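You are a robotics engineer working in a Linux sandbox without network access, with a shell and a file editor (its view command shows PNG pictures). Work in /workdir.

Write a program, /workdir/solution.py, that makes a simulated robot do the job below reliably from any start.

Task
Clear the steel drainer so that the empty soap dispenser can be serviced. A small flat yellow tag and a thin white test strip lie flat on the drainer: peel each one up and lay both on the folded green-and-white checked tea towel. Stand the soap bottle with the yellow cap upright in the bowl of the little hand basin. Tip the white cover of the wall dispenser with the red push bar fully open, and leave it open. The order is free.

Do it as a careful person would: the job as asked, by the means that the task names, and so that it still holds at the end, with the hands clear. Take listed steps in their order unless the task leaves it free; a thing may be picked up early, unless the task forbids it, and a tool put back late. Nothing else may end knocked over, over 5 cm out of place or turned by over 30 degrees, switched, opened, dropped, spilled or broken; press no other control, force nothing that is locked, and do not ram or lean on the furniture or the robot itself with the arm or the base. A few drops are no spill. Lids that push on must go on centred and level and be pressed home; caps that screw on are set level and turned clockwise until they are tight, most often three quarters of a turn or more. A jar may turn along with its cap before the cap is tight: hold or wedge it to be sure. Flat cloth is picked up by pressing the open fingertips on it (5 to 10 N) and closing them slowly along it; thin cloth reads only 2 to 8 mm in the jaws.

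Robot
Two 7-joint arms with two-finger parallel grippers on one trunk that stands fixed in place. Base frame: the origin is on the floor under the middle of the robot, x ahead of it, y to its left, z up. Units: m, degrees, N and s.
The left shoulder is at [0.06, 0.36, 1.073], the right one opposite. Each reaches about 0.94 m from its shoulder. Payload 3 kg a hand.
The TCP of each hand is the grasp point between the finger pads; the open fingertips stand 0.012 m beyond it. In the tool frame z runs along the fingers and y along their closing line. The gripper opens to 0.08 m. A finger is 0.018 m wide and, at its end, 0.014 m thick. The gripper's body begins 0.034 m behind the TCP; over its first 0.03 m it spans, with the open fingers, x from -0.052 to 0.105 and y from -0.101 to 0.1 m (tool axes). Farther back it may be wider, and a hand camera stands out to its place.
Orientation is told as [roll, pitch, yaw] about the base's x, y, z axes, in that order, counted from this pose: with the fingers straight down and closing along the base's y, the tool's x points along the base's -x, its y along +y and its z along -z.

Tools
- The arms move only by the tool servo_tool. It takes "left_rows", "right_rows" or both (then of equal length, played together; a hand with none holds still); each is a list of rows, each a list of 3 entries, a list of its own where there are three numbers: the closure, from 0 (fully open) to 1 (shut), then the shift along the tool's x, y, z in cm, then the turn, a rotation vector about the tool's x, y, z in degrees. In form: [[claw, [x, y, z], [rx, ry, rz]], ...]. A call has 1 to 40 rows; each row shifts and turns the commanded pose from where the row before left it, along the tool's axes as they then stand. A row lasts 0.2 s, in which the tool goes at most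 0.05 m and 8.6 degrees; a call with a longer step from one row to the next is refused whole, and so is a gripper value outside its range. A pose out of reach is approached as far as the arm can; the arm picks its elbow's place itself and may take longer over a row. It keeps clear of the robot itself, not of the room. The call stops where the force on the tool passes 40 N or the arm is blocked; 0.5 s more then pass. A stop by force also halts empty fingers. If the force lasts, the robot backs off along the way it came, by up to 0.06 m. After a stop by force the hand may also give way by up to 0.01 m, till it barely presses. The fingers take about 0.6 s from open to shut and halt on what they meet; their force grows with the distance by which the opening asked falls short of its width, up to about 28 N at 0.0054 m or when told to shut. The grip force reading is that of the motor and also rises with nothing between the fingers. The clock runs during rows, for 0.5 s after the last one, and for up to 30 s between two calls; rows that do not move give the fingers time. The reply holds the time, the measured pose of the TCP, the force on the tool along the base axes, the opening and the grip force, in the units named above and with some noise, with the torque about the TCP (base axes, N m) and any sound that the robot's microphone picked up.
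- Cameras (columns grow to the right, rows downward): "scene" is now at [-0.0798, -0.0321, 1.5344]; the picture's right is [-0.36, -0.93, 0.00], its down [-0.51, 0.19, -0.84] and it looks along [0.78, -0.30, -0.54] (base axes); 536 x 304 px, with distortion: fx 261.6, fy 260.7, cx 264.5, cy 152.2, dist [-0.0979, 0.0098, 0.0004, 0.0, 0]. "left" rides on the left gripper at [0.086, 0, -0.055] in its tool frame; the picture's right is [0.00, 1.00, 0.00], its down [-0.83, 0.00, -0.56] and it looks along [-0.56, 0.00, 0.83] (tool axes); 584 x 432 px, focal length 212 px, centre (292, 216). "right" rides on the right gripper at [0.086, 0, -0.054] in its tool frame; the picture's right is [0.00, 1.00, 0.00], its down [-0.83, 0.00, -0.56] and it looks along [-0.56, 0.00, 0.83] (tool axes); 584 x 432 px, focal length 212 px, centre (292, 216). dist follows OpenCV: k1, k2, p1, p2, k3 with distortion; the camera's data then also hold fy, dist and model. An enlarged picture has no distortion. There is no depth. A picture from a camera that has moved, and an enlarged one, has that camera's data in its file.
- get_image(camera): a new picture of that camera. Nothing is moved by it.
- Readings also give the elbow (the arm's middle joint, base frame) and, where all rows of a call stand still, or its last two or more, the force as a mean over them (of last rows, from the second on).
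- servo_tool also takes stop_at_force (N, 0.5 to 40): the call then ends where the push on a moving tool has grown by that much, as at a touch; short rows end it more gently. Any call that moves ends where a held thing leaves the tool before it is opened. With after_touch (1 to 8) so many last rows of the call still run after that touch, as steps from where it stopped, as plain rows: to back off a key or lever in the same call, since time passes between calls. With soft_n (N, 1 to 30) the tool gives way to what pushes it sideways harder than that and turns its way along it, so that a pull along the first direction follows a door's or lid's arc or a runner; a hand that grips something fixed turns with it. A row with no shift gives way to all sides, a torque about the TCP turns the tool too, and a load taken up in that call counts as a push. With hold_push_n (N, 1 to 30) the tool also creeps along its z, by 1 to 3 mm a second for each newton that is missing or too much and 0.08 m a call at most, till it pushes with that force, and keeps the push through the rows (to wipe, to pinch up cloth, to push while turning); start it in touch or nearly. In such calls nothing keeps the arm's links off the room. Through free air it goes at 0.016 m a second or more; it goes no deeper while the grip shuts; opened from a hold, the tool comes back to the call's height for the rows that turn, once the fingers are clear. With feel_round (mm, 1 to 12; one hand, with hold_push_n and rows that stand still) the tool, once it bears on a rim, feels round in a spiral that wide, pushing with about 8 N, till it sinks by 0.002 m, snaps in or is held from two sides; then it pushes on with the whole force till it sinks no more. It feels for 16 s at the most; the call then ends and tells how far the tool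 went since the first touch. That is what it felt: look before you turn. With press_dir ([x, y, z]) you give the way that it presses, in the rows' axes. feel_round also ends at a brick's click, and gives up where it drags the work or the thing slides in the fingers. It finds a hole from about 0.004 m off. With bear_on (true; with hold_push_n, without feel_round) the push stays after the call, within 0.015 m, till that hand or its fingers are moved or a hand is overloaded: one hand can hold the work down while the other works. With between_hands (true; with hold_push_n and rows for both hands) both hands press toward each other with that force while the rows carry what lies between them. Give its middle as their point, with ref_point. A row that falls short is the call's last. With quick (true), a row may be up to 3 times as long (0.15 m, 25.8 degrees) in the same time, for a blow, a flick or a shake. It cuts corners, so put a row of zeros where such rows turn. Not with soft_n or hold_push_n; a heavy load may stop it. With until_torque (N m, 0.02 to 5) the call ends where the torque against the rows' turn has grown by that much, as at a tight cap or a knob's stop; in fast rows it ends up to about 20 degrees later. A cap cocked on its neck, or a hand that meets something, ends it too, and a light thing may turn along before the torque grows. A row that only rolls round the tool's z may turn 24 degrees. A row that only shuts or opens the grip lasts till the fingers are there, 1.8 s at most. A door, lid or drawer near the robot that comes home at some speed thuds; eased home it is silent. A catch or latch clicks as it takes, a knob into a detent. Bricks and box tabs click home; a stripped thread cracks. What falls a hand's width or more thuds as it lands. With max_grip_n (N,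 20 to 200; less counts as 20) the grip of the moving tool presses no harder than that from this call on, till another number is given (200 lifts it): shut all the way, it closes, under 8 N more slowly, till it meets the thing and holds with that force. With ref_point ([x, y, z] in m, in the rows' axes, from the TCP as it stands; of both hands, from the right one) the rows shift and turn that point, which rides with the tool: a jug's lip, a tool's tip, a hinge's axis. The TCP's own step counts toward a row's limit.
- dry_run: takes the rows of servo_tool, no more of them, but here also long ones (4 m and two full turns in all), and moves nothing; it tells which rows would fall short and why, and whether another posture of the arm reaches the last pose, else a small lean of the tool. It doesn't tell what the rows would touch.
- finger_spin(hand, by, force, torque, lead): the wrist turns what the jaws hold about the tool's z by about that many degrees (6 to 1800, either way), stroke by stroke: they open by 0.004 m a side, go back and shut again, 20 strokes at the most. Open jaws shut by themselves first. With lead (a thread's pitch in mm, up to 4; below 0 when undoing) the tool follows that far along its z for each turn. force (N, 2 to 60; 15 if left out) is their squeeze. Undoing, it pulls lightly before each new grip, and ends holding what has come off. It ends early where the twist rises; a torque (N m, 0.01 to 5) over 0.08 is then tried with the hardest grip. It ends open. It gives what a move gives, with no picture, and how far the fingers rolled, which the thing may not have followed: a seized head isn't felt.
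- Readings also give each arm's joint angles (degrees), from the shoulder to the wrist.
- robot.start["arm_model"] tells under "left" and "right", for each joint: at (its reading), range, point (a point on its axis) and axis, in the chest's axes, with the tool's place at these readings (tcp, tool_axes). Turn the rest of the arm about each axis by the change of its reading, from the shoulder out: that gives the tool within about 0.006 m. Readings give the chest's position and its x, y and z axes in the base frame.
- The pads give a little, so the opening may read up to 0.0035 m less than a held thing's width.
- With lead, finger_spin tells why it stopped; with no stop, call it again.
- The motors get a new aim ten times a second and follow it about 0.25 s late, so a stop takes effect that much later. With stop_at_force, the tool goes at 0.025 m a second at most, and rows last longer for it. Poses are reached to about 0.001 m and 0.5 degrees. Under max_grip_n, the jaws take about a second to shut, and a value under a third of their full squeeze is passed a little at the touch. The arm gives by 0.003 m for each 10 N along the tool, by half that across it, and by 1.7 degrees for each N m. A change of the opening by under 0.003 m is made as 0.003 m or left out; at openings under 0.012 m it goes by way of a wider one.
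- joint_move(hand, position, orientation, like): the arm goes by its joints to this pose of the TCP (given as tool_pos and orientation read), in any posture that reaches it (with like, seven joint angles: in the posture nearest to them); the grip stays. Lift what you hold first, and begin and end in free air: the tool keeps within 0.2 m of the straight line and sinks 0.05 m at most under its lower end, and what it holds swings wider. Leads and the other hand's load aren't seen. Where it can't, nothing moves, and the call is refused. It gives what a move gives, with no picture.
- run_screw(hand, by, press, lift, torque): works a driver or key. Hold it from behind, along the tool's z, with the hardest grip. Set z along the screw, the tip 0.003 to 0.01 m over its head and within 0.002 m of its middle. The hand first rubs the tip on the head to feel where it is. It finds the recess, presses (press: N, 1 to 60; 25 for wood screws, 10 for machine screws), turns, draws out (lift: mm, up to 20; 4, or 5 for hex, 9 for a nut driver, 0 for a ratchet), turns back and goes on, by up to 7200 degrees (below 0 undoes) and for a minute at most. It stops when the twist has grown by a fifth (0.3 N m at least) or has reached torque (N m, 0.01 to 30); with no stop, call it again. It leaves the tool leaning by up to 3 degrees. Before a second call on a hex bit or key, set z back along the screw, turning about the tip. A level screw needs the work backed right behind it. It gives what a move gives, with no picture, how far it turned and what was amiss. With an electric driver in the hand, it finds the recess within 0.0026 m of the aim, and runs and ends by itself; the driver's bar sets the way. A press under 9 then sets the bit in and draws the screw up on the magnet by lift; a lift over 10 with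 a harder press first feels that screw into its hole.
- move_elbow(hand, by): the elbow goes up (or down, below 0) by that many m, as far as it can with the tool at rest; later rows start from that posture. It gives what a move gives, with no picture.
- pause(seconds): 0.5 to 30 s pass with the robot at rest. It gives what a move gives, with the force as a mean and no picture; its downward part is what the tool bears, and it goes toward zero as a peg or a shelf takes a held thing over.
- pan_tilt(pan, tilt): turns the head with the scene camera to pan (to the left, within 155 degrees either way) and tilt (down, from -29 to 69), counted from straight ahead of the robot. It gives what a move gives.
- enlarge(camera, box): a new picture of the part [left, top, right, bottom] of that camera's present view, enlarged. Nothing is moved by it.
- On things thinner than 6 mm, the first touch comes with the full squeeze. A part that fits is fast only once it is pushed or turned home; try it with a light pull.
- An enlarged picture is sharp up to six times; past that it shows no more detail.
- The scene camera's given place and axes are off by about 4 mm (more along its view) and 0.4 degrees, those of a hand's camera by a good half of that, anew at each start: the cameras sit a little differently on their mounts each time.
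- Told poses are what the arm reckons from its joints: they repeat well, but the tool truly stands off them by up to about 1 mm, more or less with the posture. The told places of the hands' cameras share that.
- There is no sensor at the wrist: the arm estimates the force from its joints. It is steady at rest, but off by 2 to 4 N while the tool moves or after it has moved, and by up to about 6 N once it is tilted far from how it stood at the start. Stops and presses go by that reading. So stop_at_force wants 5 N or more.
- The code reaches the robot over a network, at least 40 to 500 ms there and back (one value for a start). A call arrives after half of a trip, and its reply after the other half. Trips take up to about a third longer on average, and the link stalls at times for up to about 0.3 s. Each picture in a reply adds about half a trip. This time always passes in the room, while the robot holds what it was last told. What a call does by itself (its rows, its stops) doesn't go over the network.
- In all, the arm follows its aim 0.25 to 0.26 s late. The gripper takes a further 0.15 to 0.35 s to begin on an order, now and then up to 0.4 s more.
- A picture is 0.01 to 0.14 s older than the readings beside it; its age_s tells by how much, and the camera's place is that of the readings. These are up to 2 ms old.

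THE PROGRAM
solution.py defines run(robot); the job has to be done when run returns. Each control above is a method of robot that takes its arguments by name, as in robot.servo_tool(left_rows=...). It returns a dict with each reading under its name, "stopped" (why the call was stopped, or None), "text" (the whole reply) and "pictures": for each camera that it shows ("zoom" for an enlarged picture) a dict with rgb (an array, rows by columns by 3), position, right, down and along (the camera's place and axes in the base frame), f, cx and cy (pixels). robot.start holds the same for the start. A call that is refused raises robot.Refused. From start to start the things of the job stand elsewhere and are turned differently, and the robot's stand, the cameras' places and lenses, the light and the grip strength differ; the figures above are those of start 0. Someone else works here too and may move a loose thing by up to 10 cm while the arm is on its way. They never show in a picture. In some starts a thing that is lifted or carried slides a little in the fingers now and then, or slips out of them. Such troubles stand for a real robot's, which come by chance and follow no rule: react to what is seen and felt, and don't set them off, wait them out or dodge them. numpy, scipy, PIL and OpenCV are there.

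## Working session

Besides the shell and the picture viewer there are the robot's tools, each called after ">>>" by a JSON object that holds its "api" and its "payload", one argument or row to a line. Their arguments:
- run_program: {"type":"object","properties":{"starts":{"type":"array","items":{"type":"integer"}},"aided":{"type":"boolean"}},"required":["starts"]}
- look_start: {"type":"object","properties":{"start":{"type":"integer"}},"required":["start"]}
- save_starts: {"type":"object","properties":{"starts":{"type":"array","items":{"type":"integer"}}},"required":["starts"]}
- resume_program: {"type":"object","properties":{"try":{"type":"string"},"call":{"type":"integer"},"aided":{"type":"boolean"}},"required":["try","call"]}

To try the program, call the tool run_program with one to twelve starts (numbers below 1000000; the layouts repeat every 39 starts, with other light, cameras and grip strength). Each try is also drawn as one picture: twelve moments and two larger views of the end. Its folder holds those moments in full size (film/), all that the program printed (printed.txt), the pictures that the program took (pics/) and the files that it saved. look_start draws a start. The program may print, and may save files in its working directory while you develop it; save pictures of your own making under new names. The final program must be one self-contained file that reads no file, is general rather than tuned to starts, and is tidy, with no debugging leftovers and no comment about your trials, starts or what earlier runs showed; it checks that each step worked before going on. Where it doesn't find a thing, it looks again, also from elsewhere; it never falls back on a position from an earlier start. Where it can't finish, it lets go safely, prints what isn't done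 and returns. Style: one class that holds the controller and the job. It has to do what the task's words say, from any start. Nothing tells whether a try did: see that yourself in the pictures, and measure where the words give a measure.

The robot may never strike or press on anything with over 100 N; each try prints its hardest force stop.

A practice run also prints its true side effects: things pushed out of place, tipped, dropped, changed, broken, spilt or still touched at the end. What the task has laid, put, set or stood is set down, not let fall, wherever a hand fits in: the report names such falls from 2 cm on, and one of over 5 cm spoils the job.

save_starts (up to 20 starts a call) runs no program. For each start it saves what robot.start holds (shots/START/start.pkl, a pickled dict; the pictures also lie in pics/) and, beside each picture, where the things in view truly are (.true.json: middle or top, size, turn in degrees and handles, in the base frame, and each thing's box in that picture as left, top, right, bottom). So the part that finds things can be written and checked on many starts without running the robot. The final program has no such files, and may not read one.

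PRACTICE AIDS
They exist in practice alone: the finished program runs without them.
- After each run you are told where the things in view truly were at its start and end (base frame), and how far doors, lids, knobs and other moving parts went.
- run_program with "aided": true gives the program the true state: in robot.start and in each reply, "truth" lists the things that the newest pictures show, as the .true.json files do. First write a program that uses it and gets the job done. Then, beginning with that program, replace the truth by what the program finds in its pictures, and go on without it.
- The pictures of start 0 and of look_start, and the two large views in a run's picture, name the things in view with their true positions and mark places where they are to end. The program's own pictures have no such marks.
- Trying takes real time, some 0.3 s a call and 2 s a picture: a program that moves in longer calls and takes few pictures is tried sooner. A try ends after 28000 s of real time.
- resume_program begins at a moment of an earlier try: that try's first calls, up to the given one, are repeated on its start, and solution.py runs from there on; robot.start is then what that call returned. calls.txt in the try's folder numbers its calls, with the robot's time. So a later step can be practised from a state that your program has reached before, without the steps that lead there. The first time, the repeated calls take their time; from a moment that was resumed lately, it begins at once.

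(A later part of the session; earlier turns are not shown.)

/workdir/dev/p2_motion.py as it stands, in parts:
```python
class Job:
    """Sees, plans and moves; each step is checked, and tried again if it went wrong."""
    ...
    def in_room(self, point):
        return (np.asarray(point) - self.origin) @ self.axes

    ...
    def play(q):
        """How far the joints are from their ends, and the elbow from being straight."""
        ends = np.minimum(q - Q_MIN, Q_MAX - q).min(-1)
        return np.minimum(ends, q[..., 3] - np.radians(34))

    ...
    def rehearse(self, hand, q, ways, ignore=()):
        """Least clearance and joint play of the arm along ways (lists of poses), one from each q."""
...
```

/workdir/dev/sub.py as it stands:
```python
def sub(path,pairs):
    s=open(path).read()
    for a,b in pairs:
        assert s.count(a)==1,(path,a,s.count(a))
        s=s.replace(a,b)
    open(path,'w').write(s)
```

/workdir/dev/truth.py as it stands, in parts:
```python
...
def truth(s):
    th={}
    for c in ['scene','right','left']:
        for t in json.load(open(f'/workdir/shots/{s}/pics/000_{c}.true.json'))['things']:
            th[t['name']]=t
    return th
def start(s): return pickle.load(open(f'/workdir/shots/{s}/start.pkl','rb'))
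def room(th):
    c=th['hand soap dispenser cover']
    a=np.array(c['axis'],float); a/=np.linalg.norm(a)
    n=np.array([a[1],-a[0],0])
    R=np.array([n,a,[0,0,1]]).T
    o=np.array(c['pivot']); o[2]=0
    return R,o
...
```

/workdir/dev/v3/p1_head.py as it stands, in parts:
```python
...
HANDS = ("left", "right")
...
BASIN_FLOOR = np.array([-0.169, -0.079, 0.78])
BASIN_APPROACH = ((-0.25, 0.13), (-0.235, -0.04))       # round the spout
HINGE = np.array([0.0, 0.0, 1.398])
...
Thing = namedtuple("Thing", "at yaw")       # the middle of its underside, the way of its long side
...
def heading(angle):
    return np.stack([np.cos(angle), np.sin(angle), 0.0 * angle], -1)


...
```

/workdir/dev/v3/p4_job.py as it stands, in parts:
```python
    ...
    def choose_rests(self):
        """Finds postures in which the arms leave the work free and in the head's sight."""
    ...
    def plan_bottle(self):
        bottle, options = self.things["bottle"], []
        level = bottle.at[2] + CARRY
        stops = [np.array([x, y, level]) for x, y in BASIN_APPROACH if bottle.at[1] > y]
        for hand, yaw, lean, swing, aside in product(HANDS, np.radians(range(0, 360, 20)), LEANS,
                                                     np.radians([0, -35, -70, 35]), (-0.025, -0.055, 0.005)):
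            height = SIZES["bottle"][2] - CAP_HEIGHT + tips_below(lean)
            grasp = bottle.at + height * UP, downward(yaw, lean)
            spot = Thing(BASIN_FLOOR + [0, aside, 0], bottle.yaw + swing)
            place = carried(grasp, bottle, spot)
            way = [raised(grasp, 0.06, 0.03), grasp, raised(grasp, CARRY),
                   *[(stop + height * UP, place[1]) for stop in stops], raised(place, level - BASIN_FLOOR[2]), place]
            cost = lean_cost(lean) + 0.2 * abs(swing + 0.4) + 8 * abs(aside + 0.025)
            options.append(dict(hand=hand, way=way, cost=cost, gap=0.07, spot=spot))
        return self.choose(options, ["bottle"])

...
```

View /workdir/runs/050_start3901/film.png

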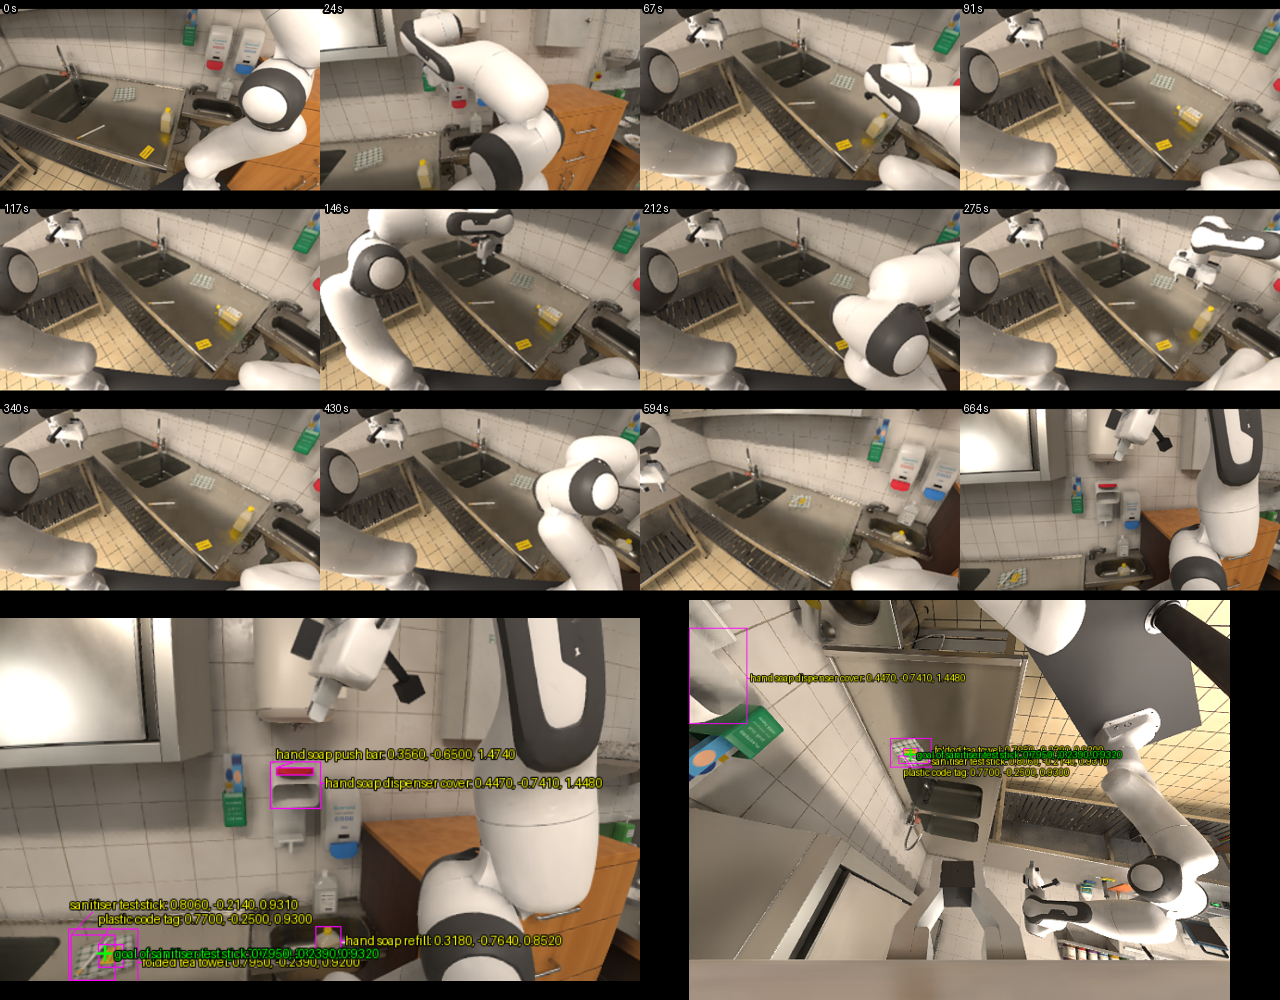

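```bash
cd /workdir/dev; cat plancheck.py; sed -n 1,40p data.py
```

```text
import sys,time,numpy as np
from truth import *
src=''.join(open(f'/workdir/dev/{f}').read() for f in ('p1_head.py','p2_motion.py','p4_job.py'))
exec(src)
np.set_printoptions(precision=3,suppress=True,linewidth=200)
class R: pass
def setq(j,h,q): j.state=dict(j.state); j.state[h+'_joint angles']=np.degrees(q).tolist()
def endq(j,p):
    q=p['q'][None]; w=p['way']
    for a,b in zip(w,w[1:]):
        P,Rr=between(a,b,steps(a,b,0.02,0.1))
        for i in range(len(P)): q,_=j.follow(p['hand'],q,P[i:i+1],Rr[i:i+1])
    return q[0]
for s in map(int,sys.argv[1:]):
    r=R(); r.start=start(s); j=Job(r); th=truth(s); j.axes,j.origin=room(th); ry=np.arctan2(j.axes[1,0],j.axes[0,0])
    for k,n in dict(tag='plastic code tag',strip='sanitiser test stick',towel='folded tea towel',bottle='hand soap refill').items():
        p=j.in_room(th[n]['centre']); p[2]=0.912; j.things[k]=Thing(p,np.radians(th[n]['yaw'])-ry)
    j.boxes['bottle']=(-0.67,-0.02,0.16,0.8,0.9,1.06)
    j.choose_rests(); out=f"{s:2d} rest {np.degrees(j.rest['left'][:2]).round()} {np.degrees(j.rest['right'][:2]).round()}"
    for h in HANDS:
        try: n=len(j.route(h,j.rest[h]))
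        except Trouble: n='X'
        out+=f' {n}'; setq(j,h,j.rest[h])
    for name in STEPS:
        t0=time.time()
        if name in('tag','strip') and not j.pinches(name,j.things[name]):
            out+=' CRAMPED'; t=j.things[name]; j.things[name]=Thing(t.at+[0.025,0.025,0],t.yaw)
        p=j.plan_bottle() if name=='bottle' else j.plan_cover() if name=='cover' else j.plan_flat(name)
        if p is None: out+=f' | {name} NONE {time.time()-t0:.0f}s'; 
        else:
            h=p['hand']; Rr=p['way'][1][1]
            out+=f" | {name} {h[0]} c{p['cost']:.1f} l{np.degrees(np.arcsin(Rr[2,0])):.0f} r{1000*p['room']:.0f} p{np.degrees(p['play']):.0f} {time.time()-t0:.0f}s"
            try: n1=len(j.route(h,p['q']))
            except Trouble: n1='X'
            if name=='bottle': p=dict(p,way=p['way']+p['way'][-2:-4:-1])
            setq(j,h,endq(j,p))
        if name=='bottle': j.things['bottle']=Thing(BASIN_FLOOR,0); j.boxes.pop('bottle')
        elif name=='cover': j.boxes['cover']=OPEN_COVER
        elif p:
            g,pl=p['way'][1],p['way'][4]; Rz=pl[1]@g[1].T; t=j.things[name]
            j.things[name]=Thing(pl[0]+Rz@(t.at-g[0]),t.yaw+np.arctan2(Rz[1,0],Rz[0,0]))
            out+=' o%.0f'%(1000*outside(outline(j.things[name],*SIZES[name][:2]),j.things['towel'],0.153,0.153).max())+('' if j.on_towel(name) else ' OFF')
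        if p:
            try: n2=len(j.route(h,j.rest[h]))
            except Trouble: n2='X'
            out+=f' {n1}{n2}'; setq(j,h,j.rest[h])
    print(out,flush=True)
import pickle,glob,cv2,numpy as np,sys
from truth import *
NAMES=dict(tag='plastic code tag',strip='sanitiser test stick',towel='folded tea towel',bottle='hand soap refill')
def records(run):
    s=int(run.split('start')[-1]); R,o=room(truth(s%39))
    D=pickle.load(open(run+'/data.pkl','rb'))
    c=[d['truth'].get('hand soap dispenser cover') for d in D]; c=[x for x in c if x]
    if c: R,o=room({'hand soap dispenser cover':c[0]})
    ry=np.arctan2(R[1,0],R[0,0])
    for i,d in enumerate(D):
        p=dict(d['pic']); p['rgb']=cv2.imdecode(p['rgb'],1)
        d['pic']=p; d['R'],d['o']=R,o; d['id']=f"{run.split('/')[-1]}#{i}"; d['s']=s
        ax=np.array([p[a] for a in ('right','down','along')]).T
        d['view']=dict(p,position=(np.array(p['position'])-o)@R,axes=R.T@ax,hand=d['cam'] if d['cam'] in('left','right') else None)
        d['T']={}
        for k,n in NAMES.items():
            t=d['truth'].get(n)
            if t:
                q=(np.array(t['centre'])-o)@R; q[2]=t['foot_top_z'][0]; d['T'][k]=(q,np.radians(t['yaw'])-ry,n in d['seen'],t)
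        yield d
def sheet(ims,labels,path,cols,scale=1.0):
    H=int(max(i.shape[0] for i in ims)*scale); W=int(max(i.shape[1] for i in ims)*scale)
    out=np.zeros((H*((len(ims)+cols-1)//cols),W*cols,3),np.uint8)
    for k,(im,l) in enumerate(zip(ims,labels)):
        if im.ndim==2: im=np.repeat(im[...,None],3,2)
        im=cv2.resize(np.clip(np.nan_to_num(im),0,255).astype(np.uint8)[:,:,::-1],None,fx=scale,fy=scale,interpolation=cv2.INTER_AREA)[:H,:W]
        y,x=H*(k//cols),W*(k%cols); out[y:y+im.shape[0],x:x+im.shape[1]]=im
        cv2.putText(out,l,(x+3,y+12),0,0.4,(0,255,255),1)
    cv2.imwrite(path,out)
if __name__=='__main__':
    D=list(records(sys.argv[1]))
    print([(d['kind'],d['pic']['rgb'].shape[:2],round(d['pic']['f'])) for d in D])
    sheet([d['pic']['rgb'] for d in D],[d['id'][-3:]+d['kind'] for d in D],'/workdir/view/d.png',6,0.5)
```

```bash
cd /workdir/dev; cat > routecheck.py <<'E'
import sys,time,numpy as np
from truth import *
exec(''.join(open(f'/workdir/dev/{f}').read() for f in ('p1_head.py','p2_motion.py','p4_job.py')))
class R: pass
def setq(j,h,q): j.state=dict(j.state); j.state[h+'_joint angles']=np.degrees(q).tolist()
rng=np.random.default_rng(1); res={}
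for s in range(39):
    r=R(); r.start=start(s); j=Job(r); th=truth(s); j.axes,j.origin=room(th)
    p=j.in_room(th['hand soap refill']['centre']); p[2]=0.912
    j.choose_rests()
    for h in HANDS: setq(j,h,j.rest[h])
    for moved in (0,1):
        q=p+moved*0.1*heading(rng.uniform(0,6.28)); q[:2]=np.clip(q[:2],[-0.63,0.22],[-0.06,0.75])
        j.things['bottle']=Thing(q,0.0)
        for first in ((-0.25,0.13),(-0.25,0.235)):
            BASIN_APPROACH=(first,(-0.235,-0.04)); pl=j.plan_bottle()
            pts=np.concatenate([np.linspace(a,b,200) for a,b in zip([q[:2],*BASIN_APPROACH],BASIN_APPROACH)])
            d=np.linalg.norm(np.diff(pts,axis=0),axis=1); m=pts[1:]
            rim=d[(m[:,1]<0.178+0.035)&(m[:,1]>0.158-0.035)].sum(); floor=d[(m[:,1]<0.158)&(m[:,0]<-0.295)].sum()
            if pl: room_,play=j.rehearse(pl['hand'],pl['q'][None],[pl['way']],['bottle'])
            res.setdefault((moved,first),[]).append((rim,floor,*( (room_[0],np.degrees(play[0]),pl['cost']) if pl else (np.nan,)*3)))
for k,v in res.items():
    v=np.array(v); print(k,'no plan',np.isnan(v[:,2]).sum(),'over rim mean/max %.3f %.3f'%(v[:,0].mean(),v[:,0].max()),'over floor n/max',(v[:,1]>0).sum(),v[:,1].max().round(3),'min room %.3f min play %.0f max cost %.2f'%(np.nanmin(v[:,2]),np.nanmin(v[:,3]),np.nanmax(v[:,4])))
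E
timeout 570 python routecheck.py
```

```text
Traceback (most recent call last):
  File "/workdir/dev/routecheck.py", line 10, in <module>
    j.choose_rests()
    ~~~~~~~~~~~~~~^^
  File "<string>", line 553, in choose_rests
AttributeError: 'Job' object has no attribute 'blocked'
```

```bash
cd /workdir/dev; sed -i "s/('p1_head.py','p2_motion.py','p4_job.py')/('p1_head.py','p1b_vision.py','p2_motion.py','p3_see.py','p4_job.py')/" routecheck.py; timeout 570 python routecheck.py
```

```text
(no output)
```

```bash
cd /workdir/dev; cat routecheck.py | head -5; time (timeout 560 python -u routecheck.py; echo rc $?)
```

```text
import sys,time,numpy as np
from truth import *
exec(''.join(open(f'/workdir/dev/{f}').read() for f in ('p1_head.py','p1b_vision.py','p2_motion.py','p3_see.py','p4_job.py')))
class R: pass
def setq(j,h,q): j.state=dict(j.state); j.state[h+'_joint angles']=np.degrees(q).tolist()
rc 124
real	9m20.009s
user	8m51.590s
sys	0m27.431s
```

```bash
cd /workdir/dev; python - <<'E'
s=open('routecheck.py').read()
s=s.replace("for s in range(39):","for s in range(int(sys.argv[1]),39,2):").replace("            res.setdefault(","            print(s,moved,first[1],q[:2].round(2),'%.3f %.3f'%(rim,floor),pl and '%s room %.3f play %.0f cost %.2f'%(pl['hand'],room_[0],np.degrees(play[0]),pl['cost']),'%.1fs'%(time.time()-t0),flush=True)\n            res.setdefault(").replace("pl=j.plan_bottle()","t0=time.time(); pl=j.plan_bottle()")
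open('routecheck.py','w').write(s)
E
export OMP_NUM_THREADS=1 OPENBLAS_NUM_THREADS=1; (python -u routecheck.py 0 > /tmp/r0.txt 2>&1 &) ; timeout 575 python -u routecheck.py 1 > /tmp/r1.txt 2>&1; wc -l /tmp/r?.txt; tail -n 4 /tmp/r?.txt; head -12 /tmp/r1.txt
```

```text
   73 /tmp/r0.txt
   70 /tmp/r1.txt
  143 total
==> /tmp/r0.txt <==
34 0 0.235 [-0.39  0.27] 0.091 0.000 right room 0.017 play 31 cost 0.30 6.7s
34 1 0.13 [-0.31  0.22] 0.104 0.000 right room 0.017 play 46 cost 0.30 9.4s
34 1 0.235 [-0.31  0.22] 0.091 0.000 right room 0.017 play 46 cost 0.30 9.3s
36 0 0.13 [-0.35  0.22] 0.126 0.000 right room 0.017 play 29 cost 0.30 5.0s

==> /tmp/r1.txt <==
33 1 0.13 [-0.15  0.22] 0.131 0.000 right room 0.017 play 18 cost 0.30 7.5s
33 1 0.235 [-0.15  0.22] 0.091 0.000 right room 0.017 play 17 cost 0.34 6.4s
35 0 0.13 [-0.41  0.36] 0.108 0.000 right room 0.017 play 24 cost 0.30 13.8s
35 0 0.235 [-0.41  0.36] 0.091 0.000 right room 0.017 play 24 cost 0.30 13.7s
1 0 0.13 [-0.44  0.22] 0.204 0.016 right room 0.017 play 15 cost 0.70 8.9s
1 0 0.235 [-0.44  0.22] 0.091 0.000 right room 0.017 play 14 cost 0.70 7.9s
1 1 0.13 [-0.35  0.22] 0.130 0.000 right room 0.017 play 18 cost 0.30 9.3s
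1 1 0.235 [-0.35  0.22] 0.091 0.000 right room 0.017 play 18 cost 0.30 10.8s
3 0 0.13 [-0.3   0.44] 0.091 0.000 right room 0.017 play 31 cost 0.30 10.8s
3 0 0.235 [-0.3   0.44] 0.091 0.000 right room 0.017 play 31 cost 0.30 10.2s
3 1 0.13 [-0.21  0.4 ] 0.092 0.000 right room 0.017 play 31 cost 0.30 8.8s
3 1 0.235 [-0.21  0.4 ] 0.091 0.000 right room 0.017 play 31 cost 0.30 7.4s
5 0 0.13 [-0.22  0.23] 0.093 0.000 right room 0.017 play 38 cost 0.30 3.9s
5 0 0.235 [-0.22  0.23] 0.091 0.000 right room 0.017 play 38 cost 0.30 3.6s
5 1 0.13 [-0.31  0.28] 0.096 0.000 right room 0.017 play 52 cost 0.30 7.5s
5 1 0.235 [-0.31  0.28] 0.091 0.000 right room 0.017 play 51 cost 0.30 9.4s
```

```bash
sleep 100; cat /tmp/r0.txt /tmp/r1.txt | grep -v "^(" | python -c "
import sys,re,numpy as np
R={}
for l in sys.stdin:
    w=l.replace('[',' ').replace(']',' ').split()
    R.setdefault(w[2],[]).append((float(w[5]),float(w[6]),*((float(w[9]),float(w[11]),float(w[13])) if w[7]!='None' else (np.nan,)*3)))
for k,v in R.items():
    v=np.array(v); print(k,len(v),'no plan',np.isnan(v[:,2]).sum(),'rim mean/max',v[:,0].mean().round(3),v[:,0].max(),'floor n/max',(v[:,1]>0).sum(),v[:,1].max(),'min room',np.nanmin(v[:,2]),'min play',np.nanmin(v[:,3]),'max cost',np.nanmax(v[:,4]))
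"; pkill -f routecheck.py
```

```text
0.13 75 no plan 1 rim mean/max 0.11 0.205 floor n/max 2 0.016 min room 0.011 min play 14.0 max cost 0.98
0.235 75 no plan 1 rim mean/max 0.091 0.091 floor n/max 0 0.0 min room 0.011 min play -57.0 max cost 0.98
```

```bash
grep -h "None\|play -" /tmp/r0.txt /tmp/r1.txt; grep -h "^\(1[0-9]\|2[0-9]\|3[0-9]\|[0-9]\) " /tmp/r0.txt /tmp/r1.txt | awk '$(NF-1)>0.6' 
```

```text
26 1 0.13 [-0.24  0.42] 0.091 0.000 None 0.2s
26 1 0.235 [-0.24  0.42] 0.091 0.000 None 0.2s
27 1 0.235 [-0.19  0.39] 0.091 0.000 right room 0.079 play -57 cost 0.30 1.8s
0 1 0.13 [-0.09  0.33] 0.112 0.000 right room 0.013 play 23 cost 0.98 0.9s
0 1 0.235 [-0.09  0.33] 0.091 0.000 right room 0.013 play 23 cost 0.98 1.0s
14 0 0.13 [-0.2   0.33] 0.093 0.000 right room 0.011 play 23 cost 0.74 0.6s
14 0 0.235 [-0.2   0.33] 0.091 0.000 right room 0.011 play 23 cost 0.74 0.7s
14 1 0.13 [-0.29  0.36] 0.092 0.000 right room 0.011 play 23 cost 0.74 0.9s
14 1 0.235 [-0.29  0.36] 0.091 0.000 right room 0.011 play 23 cost 0.74 0.9s
20 1 0.13 [-0.37  0.51] 0.095 0.000 right room 0.011 play 26 cost 0.74 1.8s
20 1 0.235 [-0.37  0.51] 0.091 0.000 right room 0.011 play 26 cost 0.74 1.8s
26 0 0.13 [-0.22  0.32] 0.091 0.000 right room 0.011 play 25 cost 0.74 0.7s
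26 0 0.235 [-0.22  0.32] 0.091 0.000 right room 0.011 play 25 cost 0.74 0.9s
26 1 0.13 [-0.24  0.42] 0.091 0.000 None 0.2s
26 1 0.235 [-0.24  0.42] 0.091 0.000 None 0.2s
28 0 0.13 [-0.48  0.44] 0.111 0.000 left room 0.013 play 22 cost 0.86 2.7s
28 0 0.235 [-0.48  0.44] 0.091 0.000 left room 0.013 play 22 cost 0.86 2.3s
28 1 0.13 [-0.38  0.42] 0.099 0.000 left room 0.013 play 23 cost 0.86 2.1s
28 1 0.235 [-0.38  0.42] 0.091 0.000 left room 0.013 play 23 cost 0.86 2.1s
32 1 0.13 [-0.39  0.22] 0.158 0.000 right room 0.017 play 17 cost 0.70 10.9s
32 1 0.235 [-0.39  0.22] 0.091 0.000 right room 0.017 play 17 cost 0.70 10.4s
1 0 0.13 [-0.44  0.22] 0.204 0.016 right room 0.017 play 15 cost 0.70 8.9s
1 0 0.235 [-0.44  0.22] 0.091 0.000 right room 0.017 play 14 cost 0.70 7.9s
11 0 0.13 [-0.27  0.34] 0.091 0.000 left room 0.013 play 25 cost 0.86 3.8s
11 0 0.235 [-0.27  0.34] 0.091 0.000 left room 0.013 play 24 cost 0.86 3.6s
23 1 0.13 [-0.22  0.22] 0.095 0.000 left room 0.013 play 22 cost 0.86 2.1s
23 1 0.235 [-0.22  0.22] 0.091 0.000 left room 0.013 play 22 cost 0.86 2.1s
27 1 0.13 [-0.19  0.39] 0.092 0.000 right room 0.013 play 31 cost 0.98 1.7s
```

```bash
cd /workdir/dev; cat > /tmp/e.py <<'E'
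from sub import sub
sub('p1_head.py',[("BASIN_APPROACH = ((-0.25, 0.13), (-0.235, -0.04))       # round the spout","BASIN_APPROACH = ((-0.25, 0.235), (-0.235, -0.04))      # straight across the drainer's rim and past the spout")])
sub('p4_job.py',[("for x, y in BASIN_APPROACH if bottle.at[1] > y]","for x, y in BASIN_APPROACH]")])
E
PYTHONPATH=. python /tmp/e.py; ./build.sh final; awk 'length>120{print FILENAME": "FNR}' ../solution.py; mkdir -p v4; cp p*.py v4/; cp ../solution.py final_v4.txt; diff final_v3.txt final_v4.txt
```

```text
1416 ../solution.py
84c84
< BASIN_APPROACH = ((-0.25, 0.13), (-0.235, -0.04))       # round the spout
---
> BASIN_APPROACH = ((-0.25, 0.235), (-0.235, -0.04))      # straight across the drainer's rim and past the spout
1096c1096
<         stops = [np.array([x, y, level]) for x, y in BASIN_APPROACH if bottle.at[1] > y]
---
>         stops = [np.array([x, y, level]) for x, y in BASIN_APPROACH]
```

>>> {"api": "run_program", "payload": {
  "starts": [3916,3917,3918,3920,3921,3922,3924,3925,3928,3929,3930,3940]
}}

```text
start 3916: the program ran to its end; ended at 277 s after 180 calls; force stops 0; side effects: none; picture: runs/051_start3916/film.png
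truly, at the start (base frame, m): plastic code tag middle [0.338, -0.089, 0.913], turned 145.0 degrees; folded tea towel middle [0.768, -0.093, 0.92], turned -157.0 degrees; sanitiser test stick middle [0.52, 0.143, 0.914], turned -137.0 degrees; hand soap refill middle [0.562, -0.032, 0.984], turned -94.0 degrees; hand basin top [0.411, -0.605, 0.78], turned -135.0 degrees; hand soap dispenser cover middle [0.545, -0.627, 1.306], turned to 0.0 degrees (shut 0.0, open 85.0)
truly, at the end (base frame, m): plastic code tag middle [0.747, -0.115, 0.93], turned 128.0 degrees; folded tea towel middle [0.768, -0.093, 0.92], turned -157.0 degrees; sanitiser test stick middle [0.749, -0.049, 0.931], turned -143.0 degrees; hand soap refill middle [0.389, -0.62, 0.852], turned -164.0 degrees; hand basin top [0.411, -0.605, 0.78], turned -135.0 degrees; hand soap dispenser cover middle [0.518, -0.6, 1.448], turned to 85.0 degrees (shut 0.0, open 85.0); hand soap push bar middle [0.427, -0.509, 1.474], slid to -0.0 (shut 0.0, open 0.012)
truly, parts that move: hand soap dispenser cover turns from 0 (shut) to 85 (open) degrees: 0 at the start, 0 to 85 on the way, 85 at the end; hand soap push bar slides from 0 (shut) to 12 (open) mm: -0 at the start, -0 to -0 on the way, -0 at the end; hand sanitiser dispenser cover turns from 0 (shut) to 85 (open) degrees: 0 at the start, 0 to 0 on the way, 0 at the end; hand sanitiser push bar slides from 0 (shut) to 12 (open) mm: -0 at the start, -0 to -0 on the way, -0 at the end
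The job is done.

start 3917: the program ran to its end; ended at 285 s after 180 calls; force stops 0; side effects: none; picture: runs/051_start3917/film.png
truly, at the start (base frame, m): plastic code tag middle [0.057, 0.775, 0.913], turned -6.0 degrees; folded tea towel middle [0.259, 1.055, 0.92], turned 91.0 degrees; sanitiser test stick middle [0.11, 0.627, 0.914], turned 151.0 degrees; hand soap refill middle [0.306, 0.759, 0.984], turned -127.0 degrees; hand basin top [0.746, 0.623, 0.78], turned -45.0 degrees; hand soap dispenser cover middle [0.768, 0.757, 1.306], turned to 0.0 degrees (shut 0.0, open 85.0); right door of the right wall cupboard middle [0.192, 0.902, 1.834], slid to 0.0 (shut 0.0, open 0.38)
truly, at the end (base frame, m): plastic code tag middle [0.265, 1.017, 0.93], turned -2.0 degrees; folded tea towel middle [0.259, 1.055, 0.92], turned 91.0 degrees; sanitiser test stick middle [0.267, 1.081, 0.931], turned -152.0 degrees; hand soap refill middle [0.763, 0.598, 0.852], turned -174.0 degrees; hand soap dispenser cover middle [0.741, 0.73, 1.448], turned to 85.0 degrees (shut 0.0, open 85.0)
truly, parts that move: hand soap dispenser cover turns from 0 (shut) to 85 (open) degrees: 0 at the start, 0 to 85 on the way, 85 at the end; right door of the right wall cupboard slides from 0 (shut) to 380 (open) mm: 0 at the start, 0 to 0 on the way, 0 at the end; hand sanitiser dispenser cover turns from 0 (shut) to 85 (open) degrees: 0 at the start, 0 to 0 on the way, 0 at the end; hand sanitiser push bar slides from 0 (shut) to 12 (open) mm: -0 at the start, -0 to -0 on the way, -0 at the end; hand soap push bar slides from 0 (shut) to 12 (open) mm: -0 at the start, -0 to -0 on the way, -0 at the end; valve plunger slides from 0 (shut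) to 5 (open) mm: -0 at the start, -0 to -0 on the way, -0 at the end
The job is done.

start 3918: the program ran to its end; ended at 301 s after 176 calls; force stops 0; side effects: none; picture: runs/051_start3918/film.png
truly, at the start (base frame, m): plastic code tag middle [0.452, 0.53, 0.913], turned -2.0 degrees; folded tea towel middle [0.621, 0.807, 0.92], turned 173.0 degrees; sanitiser test stick middle [0.303, 0.531, 0.914], turned -56.0 degrees; hand soap refill middle [0.68, 0.424, 0.984], turned 72.0 degrees; hand basin top [0.718, 0.063, 0.78], turned -90.0 degrees; hand soap dispenser cover middle [0.829, 0.142, 1.306], turned to 0.0 degrees (shut 0.0, open 85.0); upper linen drawer middle [0.573, -0.54, 1.074], slid to 0.0 (shut 0.0, open 0.336); hand sanitiser push bar middle [0.791, -0.036, 1.18], slid to -0.0 (shut 0.0, open 0.012); hand sanitiser dispenser cover middle [0.829, -0.036, 1.306], turned to 0.0 degrees (shut 0.0, open 85.0)
truly, at the end (base frame, m): plastic code tag middle [0.64, 0.781, 0.93], turned 6.0 degrees; folded tea towel middle [0.621, 0.807, 0.92], turned 173.0 degrees; sanitiser test stick middle [0.625, 0.836, 0.931], turned -157.0 degrees; hand soap refill middle [0.717, 0.037, 0.852], turned 37.0 degrees; hand soap dispenser cover middle [0.79, 0.142, 1.448], turned to 85.0 degrees (shut 0.0, open 85.0); upper linen drawer middle [0.573, -0.54, 1.074], slid to 0.0 (shut 0.0, open 0.336)
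truly, parts that move: hand soap dispenser cover turns from 0 (shut) to 85 (open) degrees: 0 at the start, 0 to 85 on the way, 85 at the end; upper linen drawer slides from 0 (shut) to 336 (open) mm: 0 at the start, 0 to 0 on the way, 0 at the end; hand sanitiser push bar slides from 0 (shut) to 12 (open) mm: -0 at the start, -0 to -0 on the way, -0 at the end; hand sanitiser dispenser cover turns from 0 (shut) to 85 (open) degrees: 0 at the start, 0 to 0 on the way, 0 at the end; hand soap push bar slides from 0 (shut) to 12 (open) mm: -0 at the start, -0 to -0 on the way, -0 at the end; towel dispenser cover turns from 0 (shut) to 54 (open) degrees: 0 at the start, 0 to 0 on the way, 0 at the end; right door of the right wall cupboard slides from 0 (shut) to 380 (open) mm: 0 at the start, 0 to 0 on the way, 0 at the end
The job is done.

start 3920: the program ran to its end; ended at 387 s after 274 calls; force stops 0; side effects: none; picture: runs/051_start3920/film.png
truly, at the start (base frame, m): plastic code tag middle [0.379, 0.035, 0.913], turned -30.0 degrees; folded tea towel middle [0.775, 0.351, 0.92], turned 12.0 degrees; sanitiser test stick middle [0.369, 0.313, 0.914], turned -110.0 degrees; hand soap refill middle [0.586, 0.202, 0.984], turned 23.0 degrees; hand basin top [0.768, -0.287, 0.78], turned -90.0 degrees; hand soap dispenser cover middle [0.879, -0.208, 1.306], turned to 0.0 degrees (shut 0.0, open 85.0)
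truly, at the end (base frame, m): plastic code tag middle [0.789, 0.378, 0.93], turned -5.0 degrees; folded tea towel middle [0.775, 0.351, 0.92], turned 12.0 degrees; sanitiser test stick middle [0.734, 0.333, 0.931], turned -92.0 degrees; hand soap refill middle [0.766, -0.314, 0.852], turned -13.0 degrees; hand soap dispenser cover middle [0.84, -0.208, 1.448], turned to 85.0 degrees (shut 0.0, open 85.0); hand soap push bar middle [0.712, -0.208, 1.475], slid to -0.0 (shut 0.0, open 0.012)
truly, parts that move: hand soap dispenser cover turns from 0 (shut) to 85 (open) degrees: 0 at the start, 0 to 85 on the way, 85 at the end; right door of the right wall cupboard slides from 0 (shut) to 380 (open) mm: 0 at the start, 0 to 0 on the way, 0 at the end; hand soap push bar slides from 0 (shut) to 12 (open) mm: -0 at the start, -0 to -0 on the way, -0 at the end; hand sanitiser push bar slides from 0 (shut) to 12 (open) mm: -0 at the start, -0 to -0 on the way, -0 at the end; hand sanitiser dispenser cover turns from 0 (shut) to 85 (open) degrees: 0 at the start, 0 to 0 on the way, 0 at the end; sink tap spout turns from 0 (shut) to 88 (open) degrees: 0 at the start, 0 to 0 on the way, 0 at the end; sink tap lever turns from 0 (shut) to 30 (open) degrees: -0 at the start, -0 to -0 on the way, -0 at the end
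Trouble: the tag is not in the fingers.
Trouble: the tag is not in the fingers.
Trouble: the tag is not in the fingers.
The job is done.

start 3921: the program ran to its end; ended at 283 s after 186 calls; force stops 1, the hardest at 40 N; side effects: none; picture: runs/051_start3921/film.png
truly, at the start (base frame, m): plastic code tag middle [0.324, 0.103, 0.913], turned 108.0 degrees; folded tea towel middle [0.493, 0.263, 0.92], turned -171.0 degrees; sanitiser test stick middle [0.422, -0.009, 0.914], turned 155.0 degrees; hand soap refill middle [0.754, -0.06, 0.984], turned -40.0 degrees; hand soap dispenser cover middle [0.879, -0.408, 1.306], turned to 0.0 degrees (shut 0.0, open 85.0); one-litre jug middle [0.768, 0.313, 1.601], turned -139.0 degrees
truly, at the end (base frame, m): plastic code tag middle [0.463, 0.248, 0.93], turned 114.0 degrees; folded tea towel middle [0.493, 0.263, 0.92], turned -171.0 degrees; sanitiser test stick middle [0.513, 0.276, 0.931], turned 128.0 degrees; hand soap refill middle [0.765, -0.513, 0.852], turned -75.0 degrees; hand soap dispenser cover middle [0.84, -0.408, 1.448], turned to 85.0 degrees (shut 0.0, open 85.0); hand soap push bar middle [0.712, -0.408, 1.474], slid to -0.0 (shut 0.0, open 0.012); hand sanitiser dispenser cover middle [0.879, -0.586, 1.306], turned to 0.0 degrees (shut 0.0, open 85.0); hand sanitiser push bar middle [0.841, -0.586, 1.18], slid to -0.0 (shut 0.0, open 0.012)
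truly, parts that move: hand soap dispenser cover turns from 0 (shut) to 85 (open) degrees: 0 at the start, 0 to 85 on the way, 85 at the end; hand sanitiser dispenser cover turns from 0 (shut) to 85 (open) degrees: 0 at the start, 0 to 0 on the way, 0 at the end; hand soap push bar slides from 0 (shut) to 12 (open) mm: -0 at the start, -0 to -0 on the way, -0 at the end; hand sanitiser push bar slides from 0 (shut) to 12 (open) mm: -0 at the start, -0 to -0 on the way, -0 at the end; sink tap spout turns from 0 (shut) to 88 (open) degrees: 0 at the start, 0 to 0 on the way, 0 at the end; sink tap lever turns from 0 (shut) to 30 (open) degrees: -0 at the start, -0 to -0 on the way, -0 at the end
Trouble: the hand does not see the strip where it was.
The job is done.

start 3922: the program ran to its end; ended at 275 s after 170 calls; force stops 0; side effects: none; picture: runs/051_start3922/film.png
truly, at the start (base frame, m): plastic code tag middle [0.316, 0.185, 0.913], turned -142.0 degrees; folded tea towel middle [0.763, 0.487, 0.92], turned 108.0 degrees; sanitiser test stick middle [0.335, 0.304, 0.914], turned -38.0 degrees; hand soap refill middle [0.48, 0.159, 0.984], turned -68.0 degrees; hand basin top [0.768, -0.187, 0.78], turned -90.0 degrees; hand soap dispenser cover middle [0.879, -0.108, 1.306], turned to 0.0 degrees (shut 0.0, open 85.0)
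truly, at the end (base frame, m): plastic code tag middle [0.732, 0.494, 0.93], turned -85.0 degrees; folded tea towel middle [0.763, 0.487, 0.92], turned 108.0 degrees; sanitiser test stick middle [0.791, 0.497, 0.931], turned -104.0 degrees; hand soap refill middle [0.763, -0.212, 0.852], turned -103.0 degrees; hand soap dispenser cover middle [0.84, -0.108, 1.448], turned to 85.0 degrees (shut 0.0, open 85.0)
truly, parts that move: hand soap dispenser cover turns from 0 (shut) to 85 (open) degrees: 0 at the start, 0 to 85 on the way, 85 at the end; hand soap push bar slides from 0 (shut) to 12 (open) mm: -0 at the start, -0 to -0 on the way, -0 at the end; hand sanitiser dispenser cover turns from 0 (shut) to 85 (open) degrees: 0 at the start, 0 to 0 on the way, 0 at the end; hand sanitiser push bar slides from 0 (shut) to 12 (open) mm: -0 at the start, -0 to -0 on the way, -0 at the end; upper linen drawer slides from 0 (shut) to 336 (open) mm: 0 at the start, 0 to 0 on the way, 0 at the end
The job is done.

start 3924: the program ran to its end; ended at 300 s after 164 calls; force stops 0; side effects: none; picture: runs/051_start3924/film.png
truly, at the start (base frame, m): plastic code tag middle [0.347, -0.052, 0.913], turned 38.0 degrees; folded tea towel middle [0.764, 0.257, 0.92], turned -36.0 degrees; sanitiser test stick middle [0.322, 0.272, 0.914], turned -97.0 degrees; hand soap refill middle [0.605, -0.043, 0.984], turned -60.0 degrees; hand soap dispenser cover middle [0.879, -0.308, 1.306], turned to 0.0 degrees (shut 0.0, open 85.0); one-litre jug middle [0.769, 0.243, 1.601], turned -136.0 degrees
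truly, at the end (base frame, m): plastic code tag middle [0.771, 0.219, 0.93], turned 39.0 degrees; folded tea towel middle [0.764, 0.257, 0.92], turned -36.0 degrees; sanitiser test stick middle [0.741, 0.262, 0.931], turned -153.0 degrees; hand soap refill middle [0.765, -0.413, 0.852], turned -96.0 degrees; hand soap dispenser cover middle [0.84, -0.308, 1.448], turned to 85.0 degrees (shut 0.0, open 85.0); hand soap push bar middle [0.712, -0.308, 1.474], slid to -0.0 (shut 0.0, open 0.012)
truly, parts that move: hand soap dispenser cover turns from 0 (shut) to 85 (open) degrees: 0 at the start, 0 to 85 on the way, 85 at the end; hand sanitiser dispenser cover turns from 0 (shut) to 85 (open) degrees: 0 at the start, 0 to 0 on the way, 0 at the end; hand soap push bar slides from 0 (shut) to 12 (open) mm: -0 at the start, -0 to -0 on the way, -0 at the end; hand sanitiser push bar slides from 0 (shut) to 12 (open) mm: -0 at the start, -0 to -0 on the way, -0 at the end; right door of the right wall cupboard slides from 0 (shut) to 380 (open) mm: 0 at the start, 0 to 0 on the way, 0 at the end
The job is done.

start 3925: the program ran to its end; ended at 273 s after 162 calls; force stops 0; side effects: none; picture: runs/051_start3925/film.png
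truly, at the start (base frame, m): plastic code tag middle [0.547, -0.19, 0.913], turned -45.0 degrees; folded tea towel middle [0.701, 0.194, 0.92], turned -155.0 degrees; sanitiser test stick middle [0.399, -0.192, 0.914], turned 164.0 degrees; hand soap refill middle [0.501, -0.04, 0.984], turned 163.0 degrees; hand soap dispenser cover middle [0.879, -0.408, 1.306], turned to 0.0 degrees (shut 0.0, open 85.0)
truly, at the end (base frame, m): plastic code tag middle [0.678, 0.172, 0.93], turned -50.0 degrees; folded tea towel middle [0.701, 0.194, 0.92], turned -155.0 degrees; sanitiser test stick middle [0.722, 0.219, 0.931], turned 145.0 degrees; hand soap refill middle [0.764, -0.514, 0.852], turned 128.0 degrees; hand soap dispenser cover middle [0.84, -0.408, 1.448], turned to 85.0 degrees (shut 0.0, open 85.0); hand soap push bar middle [0.712, -0.408, 1.475], slid to -0.0 (shut 0.0, open 0.012); hand sanitiser dispenser cover middle [0.879, -0.586, 1.306], turned to 0.0 degrees (shut 0.0, open 85.0); hand sanitiser push bar middle [0.841, -0.586, 1.18], slid to -0.0 (shut 0.0, open 0.012)
truly, parts that move: hand soap dispenser cover turns from 0 (shut) to 85 (open) degrees: 0 at the start, 0 to 85 on the way, 85 at the end; hand soap push bar slides from 0 (shut) to 12 (open) mm: -0 at the start, -0 to -0 on the way, -0 at the end; hand sanitiser dispenser cover turns from 0 (shut) to 85 (open) degrees: 0 at the start, 0 to 0 on the way, 0 at the end; hand sanitiser push bar slides from 0 (shut) to 12 (open) mm: -0 at the start, -0 to -0 on the way, -0 at the end; sink tap spout turns from 0 (shut) to 88 (open) degrees: 0 at the start, 0 to 0 on the way, 0 at the end; sink tap lever turns from 0 (shut) to 30 (open) degrees: -0 at the start, -0 to -0 on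 the way, -0 at the end
The job is done.

start 3928: the program ran to its end; ended at 289 s after 183 calls; force stops 0; side effects: none; picture: runs/051_start3928/film.png
truly, at the start (base frame, m): plastic code tag middle [0.449, 0.284, 0.913], turned 44.0 degrees; folded tea towel middle [0.618, 0.673, 0.92], turned -145.0 degrees; sanitiser test stick middle [0.335, 0.43, 0.914], turned 109.0 degrees; hand soap refill middle [0.455, 0.428, 0.984], turned 79.0 degrees; hand soap dispenser cover middle [0.879, -0.008, 1.306], turned to 0.0 degrees (shut 0.0, open 85.0); hand sanitiser push bar middle [0.841, -0.186, 1.18], slid to -0.0 (shut 0.0, open 0.012); hand sanitiser dispenser cover middle [0.879, -0.186, 1.306], turned to 0.0 degrees (shut 0.0, open 85.0); upper linen drawer middle [0.623, -0.69, 1.074], slid to 0.0 (shut 0.0, open 0.336)
truly, at the end (base frame, m): plastic code tag middle [0.578, 0.696, 0.93], turned 48.0 degrees; folded tea towel middle [0.618, 0.673, 0.92], turned -145.0 degrees; sanitiser test stick middle [0.625, 0.678, 0.931], turned 78.0 degrees; hand soap refill middle [0.768, -0.111, 0.852], turned 9.0 degrees; hand soap dispenser cover middle [0.84, -0.008, 1.448], turned to 85.0 degrees (shut 0.0, open 85.0); upper linen drawer middle [0.623, -0.69, 1.074], slid to 0.0 (shut 0.0, open 0.336)
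truly, parts that move: hand soap dispenser cover turns from 0 (shut) to 85 (open) degrees: 0 at the start, 0 to 85 on the way, 85 at the end; hand sanitiser push bar slides from 0 (shut) to 12 (open) mm: -0 at the start, -0 to -0 on the way, -0 at the end; hand sanitiser dispenser cover turns from 0 (shut) to 85 (open) degrees: 0 at the start, 0 to 0 on the way, 0 at the end; upper linen drawer slides from 0 (shut) to 336 (open) mm: 0 at the start, 0 to 0 on the way, 0 at the end; hand soap push bar slides from 0 (shut) to 12 (open) mm: -0 at the start, -0 to -0 on the way, -0 at the end; towel dispenser cover turns from 0 (shut) to 54 (open) degrees: 0 at the start, 0 to 0 on the way, 0 at the end
The job is done.

start 3929: the program ran to its end; ended at 312 s after 173 calls; force stops 0; side effects: none; picture: runs/051_start3929/film.png
truly, at the start (base frame, m): plastic code tag middle [0.394, 0.361, 0.913], turned -153.0 degrees; folded tea towel middle [0.626, 0.715, 0.92], turned 44.0 degrees; sanitiser test stick middle [0.365, 0.669, 0.914], turned 102.0 degrees; hand soap refill middle [0.604, 0.363, 0.984], turned 95.0 degrees; hand basin top [0.718, -0.037, 0.78], turned -90.0 degrees; hand soap dispenser cover middle [0.829, 0.042, 1.306], turned to 0.0 degrees (shut 0.0, open 85.0); hand sanitiser push bar middle [0.791, -0.136, 1.18], slid to -0.0 (shut 0.0, open 0.012); hand sanitiser dispenser cover middle [0.829, -0.136, 1.306], turned to 0.0 degrees (shut 0.0, open 85.0); upper linen drawer middle [0.573, -0.64, 1.074], slid to 0.0 (shut 0.0, open 0.336)
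truly, at the end (base frame, m): plastic code tag middle [0.641, 0.674, 0.93], turned -151.0 degrees; folded tea towel middle [0.626, 0.715, 0.92], turned 44.0 degrees; sanitiser test stick middle [0.614, 0.728, 0.931], turned 13.0 degrees; hand soap refill middle [0.718, -0.065, 0.852], turned 59.0 degrees; hand soap dispenser cover middle [0.79, 0.042, 1.448], turned to 85.0 degrees (shut 0.0, open 85.0); upper linen drawer middle [0.573, -0.64, 1.074], slid to 0.0 (shut 0.0, open 0.336)
truly, parts that move: hand soap dispenser cover turns from 0 (shut) to 85 (open) degrees: 0 at the start, 0 to 85 on the way, 85 at the end; hand sanitiser push bar slides from 0 (shut) to 12 (open) mm: -0 at the start, -0 to -0 on the way, -0 at the end; hand sanitiser dispenser cover turns from 0 (shut) to 85 (open) degrees: 0 at the start, 0 to 0 on the way, 0 at the end; upper linen drawer slides from 0 (shut) to 336 (open) mm: 0 at the start, 0 to 0 on the way, 0 at the end; right door of the right wall cupboard slides from 0 (shut) to 380 (open) mm: 0 at the start, 0 to 0 on the way, 0 at the end; hand soap push bar slides from 0 (shut) to 12 (open) mm: -0 at the start, -0 to -0 on the way, -0 at the end
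The job is done.

start 3930: the program ran to its end; ended at 288 s after 175 calls; force stops 0; side effects: none; picture: runs/051_start3930/film.png
truly, at the start (base frame, m): plastic code tag middle [0.432, -0.019, 0.913], turned 67.0 degrees; folded tea towel middle [0.751, -0.257, 0.92], turned -32.0 degrees; sanitiser test stick middle [0.578, 0.014, 0.914], turned -168.0 degrees; hand soap refill middle [0.451, -0.338, 0.984], turned -16.0 degrees; hand basin top [0.34, -0.746, 0.78], turned -135.0 degrees; hand soap dispenser cover middle [0.474, -0.768, 1.306], turned to 0.0 degrees (shut 0.0, open 85.0)
truly, at the end (base frame, m): plastic code tag middle [0.709, -0.262, 0.93], turned 74.0 degrees; folded tea towel middle [0.751, -0.257, 0.92], turned -32.0 degrees; sanitiser test stick middle [0.759, -0.274, 0.931], turned -92.0 degrees; hand soap refill middle [0.319, -0.764, 0.852], turned 18.0 degrees; hand soap dispenser cover middle [0.447, -0.741, 1.448], turned to 85.0 degrees (shut 0.0, open 85.0); hand soap push bar middle [0.356, -0.65, 1.475], slid to -0.0 (shut 0.0, open 0.012)
truly, parts that move: hand soap dispenser cover turns from 0 (shut) to 85 (open) degrees: 0 at the start, 0 to 85 on the way, 85 at the end; hand sanitiser dispenser cover turns from 0 (shut) to 85 (open) degrees: 0 at the start, 0 to 0 on the way, 0 at the end; hand soap push bar slides from 0 (shut) to 12 (open) mm: -0 at the start, -0 to -0 on the way, -0 at the end; hand sanitiser push bar slides from 0 (shut) to 12 (open) mm: -0 at the start, -0 to -0 on the way, -0 at the end; right door of the right wall cupboard slides from 0 (shut) to 380 (open) mm: 0 at the start, 0 to 0 on the way, 0 at the end
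The job is done.

start 3940: the program ran to its end; ended at 305 s after 179 calls; force stops 0; side effects: none; picture: runs/051_start3940/film.png
truly, at the start (base frame, m): plastic code tag middle [0.267, -0.176, 0.913], turned 114.0 degrees; folded tea towel middle [0.795, -0.239, 0.92], turned 158.0 degrees; sanitiser test stick middle [0.528, 0.049, 0.914], turned 100.0 degrees; hand soap refill middle [0.354, -0.344, 0.984], turned -49.0 degrees; hand basin top [0.34, -0.746, 0.78], turned -135.0 degrees; hand soap dispenser cover middle [0.474, -0.768, 1.306], turned to 0.0 degrees (shut 0.0, open 85.0)
truly, at the end (base frame, m): plastic code tag middle [0.772, -0.252, 0.93], turned 142.0 degrees; folded tea towel middle [0.795, -0.239, 0.92], turned 158.0 degrees; sanitiser test stick middle [0.814, -0.213, 0.931], turned 124.0 degrees; hand soap refill middle [0.3, -0.782, 0.852], turned -16.0 degrees; hand soap dispenser cover middle [0.447, -0.741, 1.448], turned to 85.0 degrees (shut 0.0, open 85.0); hand soap push bar middle [0.356, -0.65, 1.474], slid to -0.0 (shut 0.0, open 0.012)
truly, parts that move: hand soap dispenser cover turns from 0 (shut) to 85 (open) degrees: 0 at the start, 0 to 85 on the way, 85 at the end; hand sanitiser dispenser cover turns from 0 (shut) to 85 (open) degrees: 0 at the start, 0 to 0 on the way, 0 at the end; hand sanitiser push bar slides from 0 (shut) to 12 (open) mm: -0 at the start, -0 to -0 on the way, -0 at the end; hand soap push bar slides from 0 (shut) to 12 (open) mm: -0 at the start, -0 to -0 on the way, -0 at the end
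The job is done.
```

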